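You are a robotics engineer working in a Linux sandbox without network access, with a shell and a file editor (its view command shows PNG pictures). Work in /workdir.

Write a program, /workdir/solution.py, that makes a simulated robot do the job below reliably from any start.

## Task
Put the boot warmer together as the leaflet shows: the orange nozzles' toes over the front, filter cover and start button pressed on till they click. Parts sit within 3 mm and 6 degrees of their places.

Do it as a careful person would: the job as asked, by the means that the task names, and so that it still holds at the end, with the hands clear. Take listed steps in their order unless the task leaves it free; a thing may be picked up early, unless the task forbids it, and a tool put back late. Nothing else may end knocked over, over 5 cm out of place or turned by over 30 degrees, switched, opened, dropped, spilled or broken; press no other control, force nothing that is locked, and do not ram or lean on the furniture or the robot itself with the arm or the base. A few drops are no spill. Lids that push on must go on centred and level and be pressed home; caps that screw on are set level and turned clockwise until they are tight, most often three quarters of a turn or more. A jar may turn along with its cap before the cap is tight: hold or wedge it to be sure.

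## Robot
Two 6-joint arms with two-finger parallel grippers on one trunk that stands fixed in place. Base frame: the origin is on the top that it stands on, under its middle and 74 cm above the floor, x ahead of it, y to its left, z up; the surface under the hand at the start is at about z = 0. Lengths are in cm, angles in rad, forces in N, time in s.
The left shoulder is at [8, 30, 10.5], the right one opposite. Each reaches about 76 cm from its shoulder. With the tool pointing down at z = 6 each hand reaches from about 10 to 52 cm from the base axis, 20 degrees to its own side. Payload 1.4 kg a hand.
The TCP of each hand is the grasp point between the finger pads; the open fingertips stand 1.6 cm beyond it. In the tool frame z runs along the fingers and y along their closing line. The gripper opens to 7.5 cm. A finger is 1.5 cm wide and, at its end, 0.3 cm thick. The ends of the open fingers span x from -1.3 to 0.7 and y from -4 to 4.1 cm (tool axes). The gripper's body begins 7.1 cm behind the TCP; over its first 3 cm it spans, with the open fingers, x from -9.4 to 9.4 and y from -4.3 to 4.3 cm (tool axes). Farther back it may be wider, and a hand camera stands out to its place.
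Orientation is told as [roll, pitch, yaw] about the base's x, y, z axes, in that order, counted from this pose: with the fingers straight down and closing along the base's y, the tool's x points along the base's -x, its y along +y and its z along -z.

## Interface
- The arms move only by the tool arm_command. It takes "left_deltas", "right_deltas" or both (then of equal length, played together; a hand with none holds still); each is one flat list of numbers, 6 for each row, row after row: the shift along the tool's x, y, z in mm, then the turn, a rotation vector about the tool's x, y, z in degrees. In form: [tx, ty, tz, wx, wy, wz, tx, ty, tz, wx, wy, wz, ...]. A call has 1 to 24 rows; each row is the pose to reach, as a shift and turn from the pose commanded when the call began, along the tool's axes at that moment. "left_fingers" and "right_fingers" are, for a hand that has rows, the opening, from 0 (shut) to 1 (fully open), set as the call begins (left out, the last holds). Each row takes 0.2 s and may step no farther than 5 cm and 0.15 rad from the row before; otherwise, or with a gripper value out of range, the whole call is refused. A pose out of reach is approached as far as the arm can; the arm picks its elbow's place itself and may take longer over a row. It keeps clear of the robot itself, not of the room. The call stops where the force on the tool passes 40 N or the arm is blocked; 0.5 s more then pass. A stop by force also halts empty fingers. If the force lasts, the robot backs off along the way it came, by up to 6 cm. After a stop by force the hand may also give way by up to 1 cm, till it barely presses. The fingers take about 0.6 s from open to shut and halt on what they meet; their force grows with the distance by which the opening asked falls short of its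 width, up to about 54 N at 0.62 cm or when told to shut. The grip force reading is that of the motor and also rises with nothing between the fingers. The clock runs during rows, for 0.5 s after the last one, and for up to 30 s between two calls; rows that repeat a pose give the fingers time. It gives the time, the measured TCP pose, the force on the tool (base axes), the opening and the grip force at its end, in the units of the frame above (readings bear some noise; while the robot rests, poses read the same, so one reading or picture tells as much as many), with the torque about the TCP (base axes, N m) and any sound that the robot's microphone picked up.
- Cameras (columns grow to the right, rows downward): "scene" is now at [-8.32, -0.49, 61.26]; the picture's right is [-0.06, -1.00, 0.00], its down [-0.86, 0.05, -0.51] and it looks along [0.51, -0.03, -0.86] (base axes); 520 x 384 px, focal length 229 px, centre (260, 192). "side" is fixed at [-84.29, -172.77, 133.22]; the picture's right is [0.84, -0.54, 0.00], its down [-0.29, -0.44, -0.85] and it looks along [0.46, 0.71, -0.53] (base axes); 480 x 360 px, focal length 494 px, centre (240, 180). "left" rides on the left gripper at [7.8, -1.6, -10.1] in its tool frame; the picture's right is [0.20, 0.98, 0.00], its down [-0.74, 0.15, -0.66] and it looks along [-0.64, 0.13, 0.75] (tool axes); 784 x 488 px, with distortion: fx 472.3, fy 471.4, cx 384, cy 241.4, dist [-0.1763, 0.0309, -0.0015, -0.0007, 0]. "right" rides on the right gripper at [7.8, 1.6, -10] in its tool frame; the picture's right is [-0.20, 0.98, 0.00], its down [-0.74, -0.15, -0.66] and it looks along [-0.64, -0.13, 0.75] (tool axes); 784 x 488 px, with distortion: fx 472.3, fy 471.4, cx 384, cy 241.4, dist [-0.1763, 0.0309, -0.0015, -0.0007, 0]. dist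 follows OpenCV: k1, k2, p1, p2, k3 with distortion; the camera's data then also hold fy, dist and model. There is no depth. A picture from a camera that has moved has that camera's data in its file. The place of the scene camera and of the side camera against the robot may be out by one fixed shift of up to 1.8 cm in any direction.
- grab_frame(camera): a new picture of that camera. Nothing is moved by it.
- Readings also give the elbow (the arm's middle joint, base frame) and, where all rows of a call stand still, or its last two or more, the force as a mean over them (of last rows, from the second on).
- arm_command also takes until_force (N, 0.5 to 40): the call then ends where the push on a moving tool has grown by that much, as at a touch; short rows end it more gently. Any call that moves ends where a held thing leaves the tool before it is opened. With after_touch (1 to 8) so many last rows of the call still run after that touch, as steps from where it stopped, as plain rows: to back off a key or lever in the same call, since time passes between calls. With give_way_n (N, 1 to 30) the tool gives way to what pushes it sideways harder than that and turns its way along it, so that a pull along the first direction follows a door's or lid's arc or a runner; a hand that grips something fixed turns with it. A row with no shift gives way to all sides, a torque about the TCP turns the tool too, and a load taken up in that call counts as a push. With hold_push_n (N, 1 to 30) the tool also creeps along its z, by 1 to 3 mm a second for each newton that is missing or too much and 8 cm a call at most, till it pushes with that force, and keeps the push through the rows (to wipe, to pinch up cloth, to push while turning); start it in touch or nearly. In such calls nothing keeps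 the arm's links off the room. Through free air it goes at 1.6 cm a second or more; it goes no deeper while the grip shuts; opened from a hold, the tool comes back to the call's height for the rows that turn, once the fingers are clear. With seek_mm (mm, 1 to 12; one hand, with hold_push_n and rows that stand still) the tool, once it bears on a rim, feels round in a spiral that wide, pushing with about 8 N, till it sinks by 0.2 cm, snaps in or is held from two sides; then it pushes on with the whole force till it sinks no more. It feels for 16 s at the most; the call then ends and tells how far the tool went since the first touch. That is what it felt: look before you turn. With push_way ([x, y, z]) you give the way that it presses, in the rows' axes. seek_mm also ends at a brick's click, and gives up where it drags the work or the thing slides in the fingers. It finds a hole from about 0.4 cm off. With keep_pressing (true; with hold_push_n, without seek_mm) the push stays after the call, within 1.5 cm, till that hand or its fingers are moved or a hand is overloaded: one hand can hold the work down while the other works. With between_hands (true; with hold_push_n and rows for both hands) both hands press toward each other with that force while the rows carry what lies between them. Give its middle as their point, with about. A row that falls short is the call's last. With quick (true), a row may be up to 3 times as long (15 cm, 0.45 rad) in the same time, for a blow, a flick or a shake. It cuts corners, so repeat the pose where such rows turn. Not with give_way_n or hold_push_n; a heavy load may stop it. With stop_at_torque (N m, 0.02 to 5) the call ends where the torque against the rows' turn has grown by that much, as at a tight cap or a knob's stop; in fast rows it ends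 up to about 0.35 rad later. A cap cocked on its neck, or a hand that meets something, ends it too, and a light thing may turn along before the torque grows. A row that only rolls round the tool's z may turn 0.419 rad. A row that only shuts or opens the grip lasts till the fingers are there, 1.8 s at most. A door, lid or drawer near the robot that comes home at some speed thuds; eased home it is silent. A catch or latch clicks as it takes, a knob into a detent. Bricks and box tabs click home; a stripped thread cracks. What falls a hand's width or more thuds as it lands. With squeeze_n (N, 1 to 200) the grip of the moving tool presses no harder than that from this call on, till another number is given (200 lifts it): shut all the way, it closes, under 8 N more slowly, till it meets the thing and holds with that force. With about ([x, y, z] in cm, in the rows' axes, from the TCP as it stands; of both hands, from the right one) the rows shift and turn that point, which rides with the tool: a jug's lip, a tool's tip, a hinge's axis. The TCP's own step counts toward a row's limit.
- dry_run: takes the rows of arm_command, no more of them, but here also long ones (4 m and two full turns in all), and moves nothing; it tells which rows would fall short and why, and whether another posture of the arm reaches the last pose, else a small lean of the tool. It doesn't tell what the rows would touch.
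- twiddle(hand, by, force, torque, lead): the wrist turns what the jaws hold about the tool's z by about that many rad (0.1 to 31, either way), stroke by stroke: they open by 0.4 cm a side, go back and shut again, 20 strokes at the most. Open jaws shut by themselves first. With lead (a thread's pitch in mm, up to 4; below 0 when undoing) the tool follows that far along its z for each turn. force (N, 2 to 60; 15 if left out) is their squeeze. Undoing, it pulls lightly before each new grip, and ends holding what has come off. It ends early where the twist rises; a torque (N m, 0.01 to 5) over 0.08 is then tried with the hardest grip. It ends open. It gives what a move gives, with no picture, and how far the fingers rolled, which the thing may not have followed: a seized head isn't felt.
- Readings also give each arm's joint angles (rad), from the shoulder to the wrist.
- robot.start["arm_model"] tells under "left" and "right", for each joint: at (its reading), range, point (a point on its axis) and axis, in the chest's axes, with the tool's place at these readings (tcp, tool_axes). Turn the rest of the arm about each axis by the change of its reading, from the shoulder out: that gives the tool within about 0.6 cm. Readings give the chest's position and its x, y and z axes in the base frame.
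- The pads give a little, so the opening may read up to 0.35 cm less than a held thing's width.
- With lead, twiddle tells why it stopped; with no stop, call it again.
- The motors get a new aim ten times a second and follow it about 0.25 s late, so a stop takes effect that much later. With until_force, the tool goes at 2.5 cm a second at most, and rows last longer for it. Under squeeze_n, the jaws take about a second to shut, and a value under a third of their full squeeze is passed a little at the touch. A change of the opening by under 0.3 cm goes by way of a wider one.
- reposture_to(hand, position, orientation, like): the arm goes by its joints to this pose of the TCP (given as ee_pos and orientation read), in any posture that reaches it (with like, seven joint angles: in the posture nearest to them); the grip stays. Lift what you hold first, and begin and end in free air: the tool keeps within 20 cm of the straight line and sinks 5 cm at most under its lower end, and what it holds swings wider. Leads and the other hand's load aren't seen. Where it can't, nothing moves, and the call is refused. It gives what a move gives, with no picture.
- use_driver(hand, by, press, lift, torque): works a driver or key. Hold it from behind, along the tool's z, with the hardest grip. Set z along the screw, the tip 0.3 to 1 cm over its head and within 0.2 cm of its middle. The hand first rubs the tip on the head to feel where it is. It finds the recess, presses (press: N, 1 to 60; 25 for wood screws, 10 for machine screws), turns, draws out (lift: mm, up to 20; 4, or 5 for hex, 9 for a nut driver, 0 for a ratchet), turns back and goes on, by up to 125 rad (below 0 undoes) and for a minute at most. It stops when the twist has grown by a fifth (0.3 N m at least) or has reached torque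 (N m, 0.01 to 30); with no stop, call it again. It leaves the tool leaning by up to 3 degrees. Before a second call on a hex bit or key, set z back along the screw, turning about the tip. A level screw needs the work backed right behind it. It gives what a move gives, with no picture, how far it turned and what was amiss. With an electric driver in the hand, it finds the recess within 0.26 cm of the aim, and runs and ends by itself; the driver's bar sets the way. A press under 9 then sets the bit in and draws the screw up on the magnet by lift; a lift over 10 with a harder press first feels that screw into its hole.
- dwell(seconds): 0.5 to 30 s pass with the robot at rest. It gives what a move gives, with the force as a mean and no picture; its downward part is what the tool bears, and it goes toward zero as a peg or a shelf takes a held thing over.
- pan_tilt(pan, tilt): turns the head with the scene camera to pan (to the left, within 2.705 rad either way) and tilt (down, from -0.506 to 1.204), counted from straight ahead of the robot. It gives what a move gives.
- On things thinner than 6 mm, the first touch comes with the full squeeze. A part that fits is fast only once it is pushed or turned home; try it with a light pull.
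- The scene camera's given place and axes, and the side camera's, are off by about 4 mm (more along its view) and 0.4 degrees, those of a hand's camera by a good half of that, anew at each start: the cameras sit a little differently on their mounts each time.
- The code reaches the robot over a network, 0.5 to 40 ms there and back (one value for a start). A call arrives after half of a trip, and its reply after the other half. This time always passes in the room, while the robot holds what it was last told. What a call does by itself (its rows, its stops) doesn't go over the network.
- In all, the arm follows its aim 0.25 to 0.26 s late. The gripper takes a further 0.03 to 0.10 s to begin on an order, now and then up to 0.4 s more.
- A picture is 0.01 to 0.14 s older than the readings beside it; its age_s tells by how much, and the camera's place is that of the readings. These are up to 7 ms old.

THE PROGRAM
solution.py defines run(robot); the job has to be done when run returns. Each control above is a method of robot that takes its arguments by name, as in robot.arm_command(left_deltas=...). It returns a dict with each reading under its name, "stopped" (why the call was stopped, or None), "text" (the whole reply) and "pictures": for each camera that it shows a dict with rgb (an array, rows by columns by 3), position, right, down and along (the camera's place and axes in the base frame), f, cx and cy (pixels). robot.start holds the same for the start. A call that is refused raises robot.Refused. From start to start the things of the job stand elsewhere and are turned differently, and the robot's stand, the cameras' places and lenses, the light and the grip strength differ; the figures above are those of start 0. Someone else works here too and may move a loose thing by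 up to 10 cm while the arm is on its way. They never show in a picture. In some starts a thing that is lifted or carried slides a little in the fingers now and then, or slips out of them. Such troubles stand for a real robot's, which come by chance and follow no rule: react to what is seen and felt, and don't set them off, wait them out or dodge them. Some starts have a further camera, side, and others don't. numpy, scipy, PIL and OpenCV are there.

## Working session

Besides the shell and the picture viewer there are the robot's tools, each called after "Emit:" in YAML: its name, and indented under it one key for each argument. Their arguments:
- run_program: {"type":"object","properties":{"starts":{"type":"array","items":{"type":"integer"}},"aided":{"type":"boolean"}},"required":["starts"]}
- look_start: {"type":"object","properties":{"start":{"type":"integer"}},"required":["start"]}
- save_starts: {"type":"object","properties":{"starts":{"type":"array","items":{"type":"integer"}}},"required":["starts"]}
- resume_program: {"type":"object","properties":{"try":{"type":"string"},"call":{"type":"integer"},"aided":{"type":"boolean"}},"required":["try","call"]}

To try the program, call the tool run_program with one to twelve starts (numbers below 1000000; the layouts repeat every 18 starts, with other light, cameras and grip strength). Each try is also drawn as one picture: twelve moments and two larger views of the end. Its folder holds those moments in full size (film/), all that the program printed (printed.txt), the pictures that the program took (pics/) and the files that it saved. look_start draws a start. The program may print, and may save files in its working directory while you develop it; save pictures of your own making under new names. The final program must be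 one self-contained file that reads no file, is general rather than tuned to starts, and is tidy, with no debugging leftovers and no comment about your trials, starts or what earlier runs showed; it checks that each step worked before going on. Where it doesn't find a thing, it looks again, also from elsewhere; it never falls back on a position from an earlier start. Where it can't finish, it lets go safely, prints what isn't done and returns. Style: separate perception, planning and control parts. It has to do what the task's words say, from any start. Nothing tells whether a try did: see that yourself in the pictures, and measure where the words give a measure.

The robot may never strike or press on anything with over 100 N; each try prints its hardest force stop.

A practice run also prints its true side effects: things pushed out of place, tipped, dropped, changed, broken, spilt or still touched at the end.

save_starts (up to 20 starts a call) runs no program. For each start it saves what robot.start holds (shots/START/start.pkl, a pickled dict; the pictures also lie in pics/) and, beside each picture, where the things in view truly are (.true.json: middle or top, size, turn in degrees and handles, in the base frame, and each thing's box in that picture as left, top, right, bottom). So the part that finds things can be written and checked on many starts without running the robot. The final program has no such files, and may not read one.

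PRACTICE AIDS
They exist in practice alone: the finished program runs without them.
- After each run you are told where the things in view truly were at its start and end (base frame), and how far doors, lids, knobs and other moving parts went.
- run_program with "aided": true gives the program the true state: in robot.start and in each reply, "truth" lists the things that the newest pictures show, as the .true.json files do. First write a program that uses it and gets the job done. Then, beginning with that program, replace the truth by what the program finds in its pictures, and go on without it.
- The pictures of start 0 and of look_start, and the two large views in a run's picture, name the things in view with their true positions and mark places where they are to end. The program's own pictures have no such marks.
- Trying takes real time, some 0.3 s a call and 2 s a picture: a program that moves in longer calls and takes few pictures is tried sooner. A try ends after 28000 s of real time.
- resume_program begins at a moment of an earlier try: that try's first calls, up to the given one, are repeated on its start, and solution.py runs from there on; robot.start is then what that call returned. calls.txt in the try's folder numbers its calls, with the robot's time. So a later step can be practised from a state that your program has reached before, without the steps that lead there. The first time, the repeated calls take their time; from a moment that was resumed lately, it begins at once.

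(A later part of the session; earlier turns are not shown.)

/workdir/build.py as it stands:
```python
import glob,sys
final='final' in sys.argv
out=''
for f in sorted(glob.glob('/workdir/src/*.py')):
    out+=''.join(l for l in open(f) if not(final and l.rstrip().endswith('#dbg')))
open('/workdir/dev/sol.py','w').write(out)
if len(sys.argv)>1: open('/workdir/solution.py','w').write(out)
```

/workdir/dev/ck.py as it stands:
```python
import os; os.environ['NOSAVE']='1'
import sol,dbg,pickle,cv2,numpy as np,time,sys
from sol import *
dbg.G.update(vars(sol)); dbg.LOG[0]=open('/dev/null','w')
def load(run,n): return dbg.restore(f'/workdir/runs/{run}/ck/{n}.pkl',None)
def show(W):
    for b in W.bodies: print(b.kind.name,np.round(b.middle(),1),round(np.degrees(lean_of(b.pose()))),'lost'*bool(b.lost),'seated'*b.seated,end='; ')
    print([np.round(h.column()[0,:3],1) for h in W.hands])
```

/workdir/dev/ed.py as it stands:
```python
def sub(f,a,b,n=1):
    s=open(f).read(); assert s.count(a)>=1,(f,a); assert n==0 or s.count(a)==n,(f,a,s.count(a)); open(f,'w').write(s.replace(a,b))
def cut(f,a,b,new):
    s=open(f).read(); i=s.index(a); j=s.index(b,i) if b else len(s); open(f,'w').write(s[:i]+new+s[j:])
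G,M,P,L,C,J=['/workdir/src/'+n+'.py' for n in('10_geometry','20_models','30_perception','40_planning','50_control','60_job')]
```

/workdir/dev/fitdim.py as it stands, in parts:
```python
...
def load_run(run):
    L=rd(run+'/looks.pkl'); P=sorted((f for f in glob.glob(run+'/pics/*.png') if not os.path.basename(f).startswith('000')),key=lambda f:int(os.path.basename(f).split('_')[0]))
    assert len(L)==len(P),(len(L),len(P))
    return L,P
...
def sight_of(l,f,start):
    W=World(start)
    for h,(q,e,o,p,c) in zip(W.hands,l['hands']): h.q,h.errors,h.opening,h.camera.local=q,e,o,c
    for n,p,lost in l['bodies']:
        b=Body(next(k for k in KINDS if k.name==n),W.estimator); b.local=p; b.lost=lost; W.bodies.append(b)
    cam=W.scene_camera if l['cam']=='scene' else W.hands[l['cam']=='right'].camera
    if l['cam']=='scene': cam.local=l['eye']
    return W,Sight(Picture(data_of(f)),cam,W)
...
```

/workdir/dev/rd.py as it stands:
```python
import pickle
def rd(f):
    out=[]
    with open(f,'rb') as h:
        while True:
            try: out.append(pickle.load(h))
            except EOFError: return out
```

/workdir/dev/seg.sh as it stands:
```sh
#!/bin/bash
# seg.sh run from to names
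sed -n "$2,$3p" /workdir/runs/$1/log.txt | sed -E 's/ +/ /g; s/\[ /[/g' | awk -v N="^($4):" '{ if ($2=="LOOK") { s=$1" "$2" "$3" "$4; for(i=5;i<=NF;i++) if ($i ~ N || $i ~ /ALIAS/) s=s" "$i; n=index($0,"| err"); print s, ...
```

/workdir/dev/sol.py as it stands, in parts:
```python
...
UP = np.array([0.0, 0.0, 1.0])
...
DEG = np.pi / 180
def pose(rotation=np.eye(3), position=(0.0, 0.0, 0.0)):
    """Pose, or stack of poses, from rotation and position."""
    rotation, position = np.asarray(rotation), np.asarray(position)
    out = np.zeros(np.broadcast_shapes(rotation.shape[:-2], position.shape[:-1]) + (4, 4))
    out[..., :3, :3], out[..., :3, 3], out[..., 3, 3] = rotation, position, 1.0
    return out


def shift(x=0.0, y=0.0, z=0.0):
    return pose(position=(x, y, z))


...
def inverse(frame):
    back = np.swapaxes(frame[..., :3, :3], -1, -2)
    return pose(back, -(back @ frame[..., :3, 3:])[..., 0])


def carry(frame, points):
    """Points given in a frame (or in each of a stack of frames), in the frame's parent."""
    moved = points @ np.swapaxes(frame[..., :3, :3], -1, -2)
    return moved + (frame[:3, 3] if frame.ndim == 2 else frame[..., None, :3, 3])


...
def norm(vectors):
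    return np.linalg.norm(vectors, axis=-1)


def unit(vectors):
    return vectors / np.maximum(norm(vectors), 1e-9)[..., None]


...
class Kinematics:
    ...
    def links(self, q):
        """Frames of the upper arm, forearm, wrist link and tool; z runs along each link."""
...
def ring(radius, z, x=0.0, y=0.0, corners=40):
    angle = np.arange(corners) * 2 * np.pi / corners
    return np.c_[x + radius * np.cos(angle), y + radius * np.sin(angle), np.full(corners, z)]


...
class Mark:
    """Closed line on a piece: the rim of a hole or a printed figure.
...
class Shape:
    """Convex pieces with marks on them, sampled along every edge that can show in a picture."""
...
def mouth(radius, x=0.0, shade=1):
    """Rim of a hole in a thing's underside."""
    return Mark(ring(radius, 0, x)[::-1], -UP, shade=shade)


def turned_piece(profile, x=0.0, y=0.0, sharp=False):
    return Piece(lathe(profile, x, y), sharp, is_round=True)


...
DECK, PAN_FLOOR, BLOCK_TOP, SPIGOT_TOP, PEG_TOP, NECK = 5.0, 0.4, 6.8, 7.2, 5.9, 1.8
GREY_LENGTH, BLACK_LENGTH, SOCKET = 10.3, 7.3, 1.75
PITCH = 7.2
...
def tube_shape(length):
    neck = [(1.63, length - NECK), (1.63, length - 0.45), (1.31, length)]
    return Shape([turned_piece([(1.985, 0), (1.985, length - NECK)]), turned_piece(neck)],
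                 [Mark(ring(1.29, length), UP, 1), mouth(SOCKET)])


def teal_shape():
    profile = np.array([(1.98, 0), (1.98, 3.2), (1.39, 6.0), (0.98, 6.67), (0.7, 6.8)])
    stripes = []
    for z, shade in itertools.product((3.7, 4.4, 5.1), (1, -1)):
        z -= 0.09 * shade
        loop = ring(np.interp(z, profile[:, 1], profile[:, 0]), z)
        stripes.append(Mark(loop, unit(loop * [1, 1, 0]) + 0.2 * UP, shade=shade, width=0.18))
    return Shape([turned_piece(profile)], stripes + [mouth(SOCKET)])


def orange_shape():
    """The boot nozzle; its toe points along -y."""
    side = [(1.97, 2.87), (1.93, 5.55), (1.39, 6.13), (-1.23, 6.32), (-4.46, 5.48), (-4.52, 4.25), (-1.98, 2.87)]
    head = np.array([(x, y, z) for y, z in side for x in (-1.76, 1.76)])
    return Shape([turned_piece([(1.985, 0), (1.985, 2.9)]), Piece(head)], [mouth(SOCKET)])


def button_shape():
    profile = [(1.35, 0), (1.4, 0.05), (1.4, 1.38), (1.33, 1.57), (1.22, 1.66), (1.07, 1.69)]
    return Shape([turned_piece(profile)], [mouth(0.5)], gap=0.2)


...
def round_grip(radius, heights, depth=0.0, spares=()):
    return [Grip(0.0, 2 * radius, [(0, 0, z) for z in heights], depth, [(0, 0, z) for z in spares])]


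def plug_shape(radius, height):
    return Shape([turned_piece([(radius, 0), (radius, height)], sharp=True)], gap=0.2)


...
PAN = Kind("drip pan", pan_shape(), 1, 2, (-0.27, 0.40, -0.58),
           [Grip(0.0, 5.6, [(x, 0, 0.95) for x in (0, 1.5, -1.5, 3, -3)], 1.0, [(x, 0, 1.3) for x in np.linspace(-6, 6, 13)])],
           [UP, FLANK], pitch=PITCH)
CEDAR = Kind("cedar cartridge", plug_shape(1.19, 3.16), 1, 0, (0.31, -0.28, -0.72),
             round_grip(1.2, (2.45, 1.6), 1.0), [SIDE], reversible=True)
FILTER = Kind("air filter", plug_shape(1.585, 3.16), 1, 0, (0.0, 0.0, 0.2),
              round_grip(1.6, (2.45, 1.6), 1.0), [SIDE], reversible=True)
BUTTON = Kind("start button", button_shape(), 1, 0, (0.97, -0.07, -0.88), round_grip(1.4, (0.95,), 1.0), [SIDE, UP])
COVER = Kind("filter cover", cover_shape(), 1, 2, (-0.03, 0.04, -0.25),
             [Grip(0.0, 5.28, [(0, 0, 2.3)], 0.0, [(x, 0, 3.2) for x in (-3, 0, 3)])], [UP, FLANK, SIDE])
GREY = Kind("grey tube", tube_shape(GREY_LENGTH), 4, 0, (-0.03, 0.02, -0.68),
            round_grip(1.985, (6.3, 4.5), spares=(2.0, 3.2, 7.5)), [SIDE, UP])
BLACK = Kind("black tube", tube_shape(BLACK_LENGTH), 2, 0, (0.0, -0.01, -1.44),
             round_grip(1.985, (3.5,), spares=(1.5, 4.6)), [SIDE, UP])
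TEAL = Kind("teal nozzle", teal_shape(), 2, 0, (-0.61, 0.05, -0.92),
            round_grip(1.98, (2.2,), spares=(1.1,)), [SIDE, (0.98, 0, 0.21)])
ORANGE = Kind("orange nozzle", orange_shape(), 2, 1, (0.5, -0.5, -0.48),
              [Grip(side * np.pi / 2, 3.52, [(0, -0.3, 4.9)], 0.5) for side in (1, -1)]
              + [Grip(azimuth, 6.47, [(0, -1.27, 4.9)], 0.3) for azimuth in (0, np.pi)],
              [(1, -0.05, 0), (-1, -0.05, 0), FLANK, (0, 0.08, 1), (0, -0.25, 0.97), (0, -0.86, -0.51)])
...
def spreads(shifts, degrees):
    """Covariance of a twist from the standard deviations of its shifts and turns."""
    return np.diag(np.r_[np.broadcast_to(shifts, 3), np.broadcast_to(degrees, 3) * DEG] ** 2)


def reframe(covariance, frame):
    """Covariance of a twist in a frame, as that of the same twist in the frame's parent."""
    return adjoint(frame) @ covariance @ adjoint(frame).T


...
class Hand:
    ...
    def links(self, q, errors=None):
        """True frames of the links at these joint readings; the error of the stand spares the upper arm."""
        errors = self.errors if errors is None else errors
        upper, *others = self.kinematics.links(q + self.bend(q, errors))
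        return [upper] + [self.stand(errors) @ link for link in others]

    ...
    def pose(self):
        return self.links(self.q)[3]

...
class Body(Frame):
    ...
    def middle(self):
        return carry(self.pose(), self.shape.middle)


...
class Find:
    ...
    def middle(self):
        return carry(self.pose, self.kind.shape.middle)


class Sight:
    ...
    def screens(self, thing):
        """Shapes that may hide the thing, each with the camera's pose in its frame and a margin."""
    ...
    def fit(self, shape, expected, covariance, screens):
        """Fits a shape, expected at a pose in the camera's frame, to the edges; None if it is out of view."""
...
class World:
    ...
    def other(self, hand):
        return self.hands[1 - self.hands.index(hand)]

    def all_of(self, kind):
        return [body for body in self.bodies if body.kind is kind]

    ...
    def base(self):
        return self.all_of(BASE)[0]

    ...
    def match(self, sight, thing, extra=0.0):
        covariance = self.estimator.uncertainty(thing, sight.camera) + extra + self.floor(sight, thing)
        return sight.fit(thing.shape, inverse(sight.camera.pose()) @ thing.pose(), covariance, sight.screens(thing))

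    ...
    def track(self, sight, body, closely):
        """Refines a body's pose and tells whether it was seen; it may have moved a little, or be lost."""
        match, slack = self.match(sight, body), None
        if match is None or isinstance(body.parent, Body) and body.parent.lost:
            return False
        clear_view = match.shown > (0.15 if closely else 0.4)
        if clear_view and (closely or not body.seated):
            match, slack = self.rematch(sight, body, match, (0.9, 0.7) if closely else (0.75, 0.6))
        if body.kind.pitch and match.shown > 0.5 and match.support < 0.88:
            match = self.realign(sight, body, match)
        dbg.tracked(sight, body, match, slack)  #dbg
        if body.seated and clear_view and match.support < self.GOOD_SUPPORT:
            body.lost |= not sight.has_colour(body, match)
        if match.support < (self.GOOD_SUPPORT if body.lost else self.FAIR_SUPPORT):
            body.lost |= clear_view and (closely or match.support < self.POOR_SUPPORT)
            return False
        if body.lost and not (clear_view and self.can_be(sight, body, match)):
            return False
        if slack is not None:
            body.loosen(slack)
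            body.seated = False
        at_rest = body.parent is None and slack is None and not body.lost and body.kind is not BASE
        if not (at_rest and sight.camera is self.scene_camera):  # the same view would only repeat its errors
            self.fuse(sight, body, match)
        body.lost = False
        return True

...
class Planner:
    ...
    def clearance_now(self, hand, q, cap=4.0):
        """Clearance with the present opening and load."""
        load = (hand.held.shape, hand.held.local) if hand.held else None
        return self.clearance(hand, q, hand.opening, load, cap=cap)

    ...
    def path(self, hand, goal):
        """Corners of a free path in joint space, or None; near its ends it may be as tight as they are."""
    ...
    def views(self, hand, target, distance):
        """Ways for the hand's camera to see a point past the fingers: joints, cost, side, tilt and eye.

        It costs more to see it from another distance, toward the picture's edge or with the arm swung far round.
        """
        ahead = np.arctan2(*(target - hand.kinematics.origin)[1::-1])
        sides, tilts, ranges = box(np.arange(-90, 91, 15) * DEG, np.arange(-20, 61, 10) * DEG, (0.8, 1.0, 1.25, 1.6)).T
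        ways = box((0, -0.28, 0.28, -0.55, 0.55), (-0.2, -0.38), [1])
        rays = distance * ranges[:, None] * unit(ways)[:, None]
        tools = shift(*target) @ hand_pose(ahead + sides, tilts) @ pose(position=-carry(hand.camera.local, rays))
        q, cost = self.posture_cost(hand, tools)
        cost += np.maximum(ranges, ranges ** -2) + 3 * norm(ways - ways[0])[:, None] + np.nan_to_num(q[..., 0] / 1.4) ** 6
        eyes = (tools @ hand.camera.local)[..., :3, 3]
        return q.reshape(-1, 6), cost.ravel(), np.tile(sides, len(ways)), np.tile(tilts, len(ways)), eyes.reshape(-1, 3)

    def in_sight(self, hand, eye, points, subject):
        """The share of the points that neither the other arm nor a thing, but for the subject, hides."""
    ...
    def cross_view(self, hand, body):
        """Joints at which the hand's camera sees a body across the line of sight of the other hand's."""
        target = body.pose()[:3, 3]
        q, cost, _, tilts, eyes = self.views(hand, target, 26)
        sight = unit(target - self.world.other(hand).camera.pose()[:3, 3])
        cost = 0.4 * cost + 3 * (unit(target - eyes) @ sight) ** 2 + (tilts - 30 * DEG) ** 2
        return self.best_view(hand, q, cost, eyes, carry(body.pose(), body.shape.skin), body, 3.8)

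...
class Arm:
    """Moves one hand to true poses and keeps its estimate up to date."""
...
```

```bash
cd /workdir/dev && python3 t_dim.py air 1.57,1.585,1.6 3.0,3.04,3.08 > /tmp/a.txt & cd /workdir/dev; python3 t_dim.py cedar 1.19,1.2,1.21 3.0,3.04,3.08; wait; cat /tmp/a.txt
cat > t_bias.py <<'E'
from fitdim import *
import collections,gc
dbg.LOG[0]=open('/dev/null','w')
start=pickle.load(open('/workdir/shots/0/start.pkl','rb'))
NM={'drip pan':(PAN,.8),'long grey tube':(GREY,5.15),'short black tube':(BLACK,3.65),'orange boot nozzle':(ORANGE,3.16),'teal glove nozzle':(TEAL,3.4),'air filter':(FILTER,1.6),'cedar cartridge':(CEDAR,1.6),'filter cover':(COVER,1.9),'start button':(BUTTON,.87)}
R=collections.defaultdict(list)
for run in sorted(sum((glob.glob('/workdir/runs/'+a) for a in sys.argv[1:]),[])):
    try: L,Pp=load_run(run)
    except Exception as e: continue
    k=collections.Counter()
    for l,f in zip(L,Pp):
        if l['cam']=='scene' or not l['truth']: continue
        h=l['hands'][l['cam']=='right']; tb=[x for x in l['truth'] if x['name']=='boot warmer base']
        t=[x for x in l['truth'] if x['name'] in NM and norm(h[3][:3,3]-x['centre'])<2.5 and x['centre'][2]-NM[x['name']][1]>6.2 and x.get('tilt',0)<3]
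        if not t or not tb or h[2]>6.6: continue
        t=t[0]; kind,zc=NM[t['name']]
        if k[kind]>=3: continue
        k[kind]+=1
        W,s=sight_of(l,f,start); b=min(W.all_of(kind),key=lambda b:norm(b.middle()-t['centre'])); W.hands[l['cam']=='right'].held=b
        if norm(b.middle()-t['centre'])>1.5: continue
        c=np.array(t['centre'])+W.base.middle()-tb[0]['centre']+[0,0,0.15]; sh=kind.shape
        T=shift(*(c-b.middle()))@b.pose()@shift(z=sh.middle[2]-zc); P0=inverse(s.camera.pose())@T
        m=s.fit(sh,P0,reframe(spreads(0.3,1),shift(*sh.middle)),s.screens(b))
        if m:
            e=carry(m.pose,sh.middle)-carry(P0,sh.middle); ray=unit(carry(P0,sh.middle)); w=s.camera.pose()[:3,:3]@e; fw=unit((s.camera.pose()[:3,:3]@ray)[:2])
            R[kind.name].append((e@ray,w[:2]@fw,w[0]*fw[1]-w[1]*fw[0],w[2],m.support))
        gc.collect()
for k,E in R.items(): E=np.array(E); print(f'{k:16s}',len(E),'ray,fwd,side,z,support',np.median(E,0).round(3),E.std(0).round(2))
E
python3 t_bias.py '018*' '023*' '024*'
```

```text
(1.19, 3.0) 53 ray,fwd,side,z,support [-0.191 -0.148  0.003  0.114  0.945] [0.06 0.06 0.03 0.04 0.06]
(1.19, 3.04) 53 ray,fwd,side,z,support [-0.099 -0.077  0.005  0.067  0.948] [0.05 0.05 0.03 0.04 0.06]
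(1.19, 3.08) 53 ray,fwd,side,z,support [-0.012 -0.01   0.005  0.014  0.947] [0.06 0.05 0.03 0.05 0.06]
(1.2, 3.0) 53 ray,fwd,side,z,support [-0.13  -0.103  0.003  0.082  0.935] [0.07 0.07 0.03 0.05 0.06]
(1.2, 3.04) 53 ray,fwd,side,z,support [-0.046 -0.038  0.004  0.026  0.946] [0.06 0.05 0.03 0.05 0.06]
(1.2, 3.08) 53 ray,fwd,side,z,support [ 0.047  0.032  0.005 -0.029  0.949] [0.07 0.05 0.03 0.06 0.06]
(1.21, 3.0) 53 ray,fwd,side,z,support [-0.073 -0.057  0.001  0.052  0.927] [0.08 0.07 0.03 0.05 0.07]
(1.21, 3.04) 53 ray,fwd,side,z,support [ 0.012  0.006  0.002 -0.008  0.939] [0.06 0.06 0.03 0.05 0.06]
(1.21, 3.08) 53 ray,fwd,side,z,support [ 0.099  0.081  0.004 -0.066  0.95 ] [0.06 0.05 0.03 0.06 0.06]
(1.57, 3.0) 51 ray,fwd,side,z,support [-0.156 -0.108 -0.006  0.105  0.858] [0.1  0.08 0.04 0.07 0.06]
(1.57, 3.04) 51 ray,fwd,side,z,support [-0.071 -0.049 -0.005  0.054  0.855] [0.09 0.07 0.04 0.06 0.05]
(1.57, 3.08) 51 ray,fwd,side,z,support [ 0.022  0.015 -0.005 -0.007  0.829] [0.08 0.06 0.04 0.06 0.04]
(1.585, 3.0) 51 ray,fwd,side,z,support [-0.071 -0.044 -0.007  0.053  0.871] [0.1  0.06 0.04 0.09 0.07]
(1.585, 3.04) 51 ray,fwd,side,z,support [-0.     0.009 -0.005  0.009  0.864] [0.1  0.07 0.05 0.08 0.06]
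(1.585, 3.08) 51 ray,fwd,side,z,support [ 0.085  0.065 -0.005 -0.046  0.854] [0.09 0.06 0.04 0.08 0.04]
(1.6, 3.0) 51 ray,fwd,side,z,support [ 0.007  0.014 -0.006  0.01   0.872] [0.11 0.06 0.04 0.11 0.06]
(1.6, 3.04) 51 ray,fwd,side,z,support [ 0.081  0.069 -0.005 -0.033  0.87 ] [0.12 0.08 0.05 0.11 0.07]
(1.6, 3.08) 51 ray,fwd,side,z,support [ 0.151  0.121 -0.005 -0.083  0.858] [0.1  0.06 0.05 0.1  0.05]
drip pan         34 ray,fwd,side,z,support [-0.003  0.003  0.023 -0.     0.927] [0.22 0.21 0.1  0.14 0.1 ]
cedar cartridge  32 ray,fwd,side,z,support [ 0.133  0.098  0.007 -0.089  0.92 ] [0.07 0.08 0.04 0.04 0.04]
air filter       39 ray,fwd,side,z,support [ 0.204  0.131 -0.005 -0.118  0.808] [0.15 0.13 0.05 0.11 0.04]
filter cover     35 ray,fwd,side,z,support [ 0.011  0.027 -0.058 -0.002  0.853] [0.04 0.04 0.04 0.04 0.03]
start button     37 ray,fwd,side,z,support [-0.13  -0.107  0.007  0.07   0.969] [0.1  0.08 0.05 0.07 0.04]
grey tube        51 ray,fwd,side,z,support [-0.088 -0.07  -0.008  0.064  0.858] [0.04 0.05 0.04 0.04 0.03]
teal nozzle      51 ray,fwd,side,z,support [-0.054 -0.047 -0.02   0.031  0.867] [0.06 0.06 0.05 0.04 0.03]
black tube       51 ray,fwd,side,z,support [-0.051 -0.045 -0.024 -0.003  0.812] [0.08 0.09 0.05 0.04 0.08]
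orange nozzle    51 ray,fwd,side,z,support [-0.085 -0.083  0.007  0.042  0.77 ] [0.14 0.13 0.07 0.08 0.04]
```

```bash
cd /workdir/dev && python3 - <<'E'
s=open('t_bias.py').read()
s=s.replace("R=collections.defaultdict(list)","R=collections.defaultdict(list)\nV={}; exec(open(sys.argv.pop(1)).read())")
s=s.replace("if k[kind]>=3: continue","if k[kind]>=3 or kind not in V: continue")
i=s.index("; sh=kind.shape"); j=s.index("        gc.collect()")
s=s[:i]+'''
        T=shift(*(c-b.middle()))@b.pose()@shift(z=kind.shape.middle[2]-zc); P0=inverse(s.camera.pose())@T
        for key,sh in V[kind].items():
            m=s.fit(sh,P0,reframe(spreads(0.3,1),shift(*sh.middle)),s.screens(b))
            if m:
                e=m.pose[:3,3]-P0[:3,3]; ray=unit(carry(P0,sh.middle)); w=s.camera.pose()[:3,:3]@e; fw=unit((s.camera.pose()[:3,:3]@ray)[:2])
                R[kind.name+str(key)].append((e@ray,w[:2]@fw,w[0]*fw[1]-w[1]*fw[0],w[2],m.support))
'''+s[j:]
open('t_var.py','w').write(s)
E
cat > /tmp/v1.py <<'E'
def bs(r,h): return Shape([turned_piece([(r-.05,0),(r,0.05),(r,h-.31),(r-.07,h-.12),(r-.18,h-.03),(r-.33,h)])],[mouth(0.5)],gap=0.2)
V[BUTTON]={(r,h):bs(r,h) for r in (1.4,1.41,1.42) for h in (1.69,1.72,1.75)}
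E
cat > /tmp/v2.py <<'E'
def ts(length,r,rn):
    neck=[(rn,length-NECK),(rn,length-0.45),(1.31,length)]
    return Shape([turned_piece([(r,0),(r,length-NECK)]),turned_piece(neck)],[Mark(ring(1.29,length),UP,1),mouth(SOCKET)])
V[GREY]={(l,r,rn):ts(l,r,rn) for l in (10.3,10.35) for r,rn in ((1.985,1.63),(2.0,1.63),(2.0,1.65))}
V[BLACK]={(l,r,rn):ts(l,r,rn) for l in (7.3,7.35) for r,rn in ((1.985,1.63),(2.0,1.63),(2.0,1.65))}
E
python3 t_var.py /tmp/v1.py '018*' '023*' '024*' '016*' > /tmp/a.txt & cd /workdir/dev; python3 t_var.py /tmp/v2.py '018*' '023*' '024*'; wait; cat /tmp/a.txt
```

```text
grey tube(10.3, 1.985, 1.63) 51 ray,fwd,side,z,support [-0.087 -0.07  -0.007  0.064  0.858] [0.04 0.05 0.04 0.04 0.03]
grey tube(10.3, 2.0, 1.63) 51 ray,fwd,side,z,support [-0.061 -0.042 -0.009  0.057  0.861] [0.04 0.05 0.04 0.04 0.03]
grey tube(10.3, 2.0, 1.65) 51 ray,fwd,side,z,support [-0.057 -0.039 -0.009  0.053  0.811] [0.04 0.05 0.04 0.04 0.03]
grey tube(10.35, 1.985, 1.63) 51 ray,fwd,side,z,support [-0.028 -0.038 -0.006  0.009  0.854] [0.04 0.05 0.04 0.04 0.04]
grey tube(10.35, 2.0, 1.63) 51 ray,fwd,side,z,support [-0.004 -0.011 -0.008  0.003  0.868] [0.04 0.05 0.04 0.04 0.04]
grey tube(10.35, 2.0, 1.65) 51 ray,fwd,side,z,support [ 0.002 -0.008 -0.008 -0.002  0.825] [0.04 0.05 0.04 0.04 0.03]
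black tube(7.3, 1.985, 1.63) 51 ray,fwd,side,z,support [-0.051 -0.041 -0.024 -0.003  0.812] [0.09 0.09 0.05 0.04 0.08]
black tube(7.3, 2.0, 1.63) 51 ray,fwd,side,z,support [-0.016 -0.011 -0.024 -0.006  0.806] [0.08 0.08 0.05 0.04 0.08]
black tube(7.3, 2.0, 1.65) 51 ray,fwd,side,z,support [-0.01  -0.009 -0.023 -0.005  0.793] [0.08 0.08 0.05 0.04 0.06]
black tube(7.35, 1.985, 1.63) 51 ray,fwd,side,z,support [ 0.026  0.013 -0.031 -0.049  0.814] [0.11 0.12 0.05 0.04 0.09]
black tube(7.35, 2.0, 1.63) 51 ray,fwd,side,z,support [ 0.044  0.044 -0.031 -0.056  0.822] [0.12 0.12 0.05 0.04 0.09]
black tube(7.35, 2.0, 1.65) 51 ray,fwd,side,z,support [ 0.049  0.047 -0.028 -0.05   0.788] [0.11 0.11 0.05 0.04 0.07]
start button(1.4, 1.69) 49 ray,fwd,side,z,support [-0.131 -0.11   0.005  0.069  0.978] [0.09 0.08 0.05 0.07 0.04]
start button(1.4, 1.72) 49 ray,fwd,side,z,support [-0.032 -0.047  0.001  0.002  0.976] [0.09 0.07 0.05 0.06 0.04]
start button(1.4, 1.75) 49 ray,fwd,side,z,support [ 0.044  0.023  0.005 -0.059  0.969] [0.1  0.08 0.05 0.07 0.04]
start button(1.41, 1.69) 49 ray,fwd,side,z,support [-0.074 -0.073  0.004  0.037  0.977] [0.1  0.08 0.05 0.07 0.04]
start button(1.41, 1.72) 49 ray,fwd,side,z,support [ 0.014 -0.009  0.003 -0.026  0.969] [0.09 0.08 0.05 0.07 0.04]
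start button(1.41, 1.75) 49 ray,fwd,side,z,support [ 0.105  0.072  0.004 -0.09   0.976] [0.1  0.08 0.05 0.07 0.04]
start button(1.42, 1.69) 49 ray,fwd,side,z,support [-0.018 -0.029  0.003  0.004  0.975] [0.1  0.08 0.05 0.07 0.04]
start button(1.42, 1.72) 49 ray,fwd,side,z,support [ 0.068  0.038  0.004 -0.052  0.977] [0.1  0.08 0.05 0.07 0.04]
start button(1.42, 1.75) 49 ray,fwd,side,z,support [ 0.165  0.118  0.004 -0.122  0.978] [0.1  0.08 0.05 0.07 0.04]
```

```bash
cd /workdir/dev && python3 - <<'E'
from ed import *
sub(M,"GREY_LENGTH, BLACK_LENGTH, SOCKET = 10.3, 7.3, 1.75","GREY_LENGTH, BLACK_LENGTH, BARREL, SOCKET = 10.34, 7.3, 2.0, 1.75")
sub(M,"[(1.985, 0), (1.985, length - NECK)]","[(BARREL, 0), (BARREL, length - NECK)]")
sub(M,"[(1.98, 0), (1.98, 3.2), (1.39, 6.0)","[(BARREL, 0), (BARREL, 3.2), (1.39, 6.0)")
sub(M,"[(1.985, 0), (1.985, 2.9)]","[(BARREL, 0), (BARREL, 2.9)]")
sub(M,"round_grip(1.985,","round_grip(BARREL,",2)
sub(M,"round_grip(1.98,","round_grip(BARREL,")
sub(M,"[(1.35, 0), (1.4, 0.05), (1.4, 1.38), (1.33, 1.57), (1.22, 1.66), (1.07, 1.69)]","[(1.36, 0), (1.41, 0.05), (1.41, 1.41), (1.34, 1.6), (1.23, 1.69), (1.08, 1.72)]")
sub(M,"plug_shape(1.19, 3.16)","plug_shape(1.195, 3.07)")
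sub(M,"plug_shape(1.585, 3.16)","plug_shape(1.59, 3.03)")
sub(P,'''        clear_view = match.shown > (0.15 if closely else 0.4)
''','''        clear_view = match.shown > 0.15 if closely else match.shown > 0.4 and body.parent not in self.hands
''')
sub(L,'''        cost = 0.4 * cost + 3 * (unit(target - eyes) @ sight) ** 2 + (tilts - 30 * DEG) ** 2
''','''        rays = unit(target - eyes)
        cost = 0.4 * cost + 2 * (rays @ sight) ** 2 + 8 * (rays[:, 2] + 0.55) ** 2
''')
sub(L,'q, cost, _, tilts, eyes = self.views(hand, target, 26)','q, cost, _, _, eyes = self.views(hand, target, 26)')
sub(L,'''sees a body across the line of sight of the other hand's."""''','''sees a body from above, across the line of sight of the other hand's."""''')
sub(L,'''        It costs more to see it from another distance, toward the picture's edge or with the arm swung far round.
''','''        It costs more to see it from another distance or toward the picture's edge; the arm is not to swing behind the robot.
''')
sub(L,''' + np.nan_to_num(q[..., 0] / 1.4) ** 6
''','''
        cost[np.abs(q[..., 0]) > 1.6] = np.inf
''')
E
cd .. && python3 build.py && cd dev && python3 t_bias.py '018*' '023*' '024*'; cat > t_y.py <<'E'
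from ck import *
for run,n in (('023_start161',244),('023_start146',218),('024_start146',89),('024_start161',74)):
    job=load(run,n); T=job.transfer; W=job.world; Pl=job.planner; hand=W.other(T.hand); body=T.body; hand.q=Arm.PARKED
    target=body.pose()[:3,3]; print(run,target.round(1),T.hand.name)
    t=time.time(); qq=Pl.cross_view(hand,body); print(round(time.time()-t,1),qq)
    if qq is not None:
        eye=(hand.links(qq)[3]@hand.camera.local)[:3,3]; print('eye',eye.round(1),'own eye',T.hand.camera.pose()[:3,3].round(1),'tcp',hand.links(qq)[3][:3,3].round(1),Pl.clearance_now(hand,qq[None],9),Pl.in_sight(hand,eye,carry(body.pose(),body.shape.skin),body), Pl.path(hand,qq) is not None)
E
python3 t_y.py
```

```text
drip pan         34 ray,fwd,side,z,support [-0.003  0.003  0.023 -0.     0.927] [0.22 0.21 0.1  0.14 0.1 ]
cedar cartridge  32 ray,fwd,side,z,support [-0.049 -0.003  0.006  0.062  0.964] [0.05 0.06 0.03 0.04 0.03]
air filter       39 ray,fwd,side,z,support [-0.032  0.025 -0.005  0.074  0.893] [0.1  0.06 0.05 0.1  0.06]
filter cover     35 ray,fwd,side,z,support [ 0.011  0.027 -0.058 -0.002  0.853] [0.04 0.04 0.04 0.04 0.03]
start button     37 ray,fwd,side,z,support [ 0.025  0.016  0.006 -0.032  0.969] [0.1  0.08 0.05 0.07 0.04]
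grey tube        51 ray,fwd,side,z,support [-0.024 -0.029 -0.009  0.014  0.868] [0.04 0.05 0.04 0.04 0.04]
teal nozzle      51 ray,fwd,side,z,support [-0.024 -0.017 -0.018  0.034  0.859] [0.06 0.06 0.05 0.04 0.03]
black tube       51 ray,fwd,side,z,support [-0.028 -0.027 -0.027 -0.008  0.806] [0.08 0.08 0.05 0.04 0.08]
orange nozzle    51 ray,fwd,side,z,support [-0.053 -0.055  0.007  0.038  0.761] [0.13 0.13 0.07 0.08 0.05]
023_start161 [20.1 -9.7  6.7] left
1.2 [ 0.16367473 -0.00614027  1.61151503  1.46119791  1.23524371 -1.35031784]
eye [ 30.3 -35.2  24.2] own eye [13.8 -0.8 15.9] tcp [ 32.8 -24.4  17.7] [4.79889155] 0.9285714285714286 True
023_start146 [10.7  9.9  7.5] right
0.7 [ 0.38377627 -0.51433889  2.06396453  1.31912587  1.15464748 -0.88885327]
eye [16.  31.4 21.1] own eye [ 6.6 -3.1 12.9] tcp [20.4 19.9 16.4] [4.50811061] 0.9875 True
024_start146 [10.8  9.8  7.4] right
1.2 None
024_start161 [ 38.5 -11.5   7.5] right
0.1 [ 0.43646836  0.36948293  1.29135948  1.25823872  0.86148818 -1.21233283]
eye [38.9 18.9 19. ] own eye [ 27.1 -15.   18.5] tcp [39.   6.2 16.3] [5.72312996] 0.9625 True
```

```bash
cd /workdir/dev && python3 - <<'E'
from ed import *
sub(L,"carry(body.pose(), body.shape.skin), body, 3.8)","carry(body.pose(), body.shape.skin), body, 3.0)")
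E
cd .. && python3 build.py dev && cd dev && python3 t_y.py | grep -A2 024_start146
```

```text
024_start146 [10.8  9.8  7.4] right
1.0 [ 0.43133874  0.0321383   1.88680843  1.37427044  0.88607351 -1.73185528]
eye [31.3 24.4 13.8] own eye [ 7.  -0.9 17.9] tcp [25.9 12.6 11.3] [3.] 0.8625 True
```

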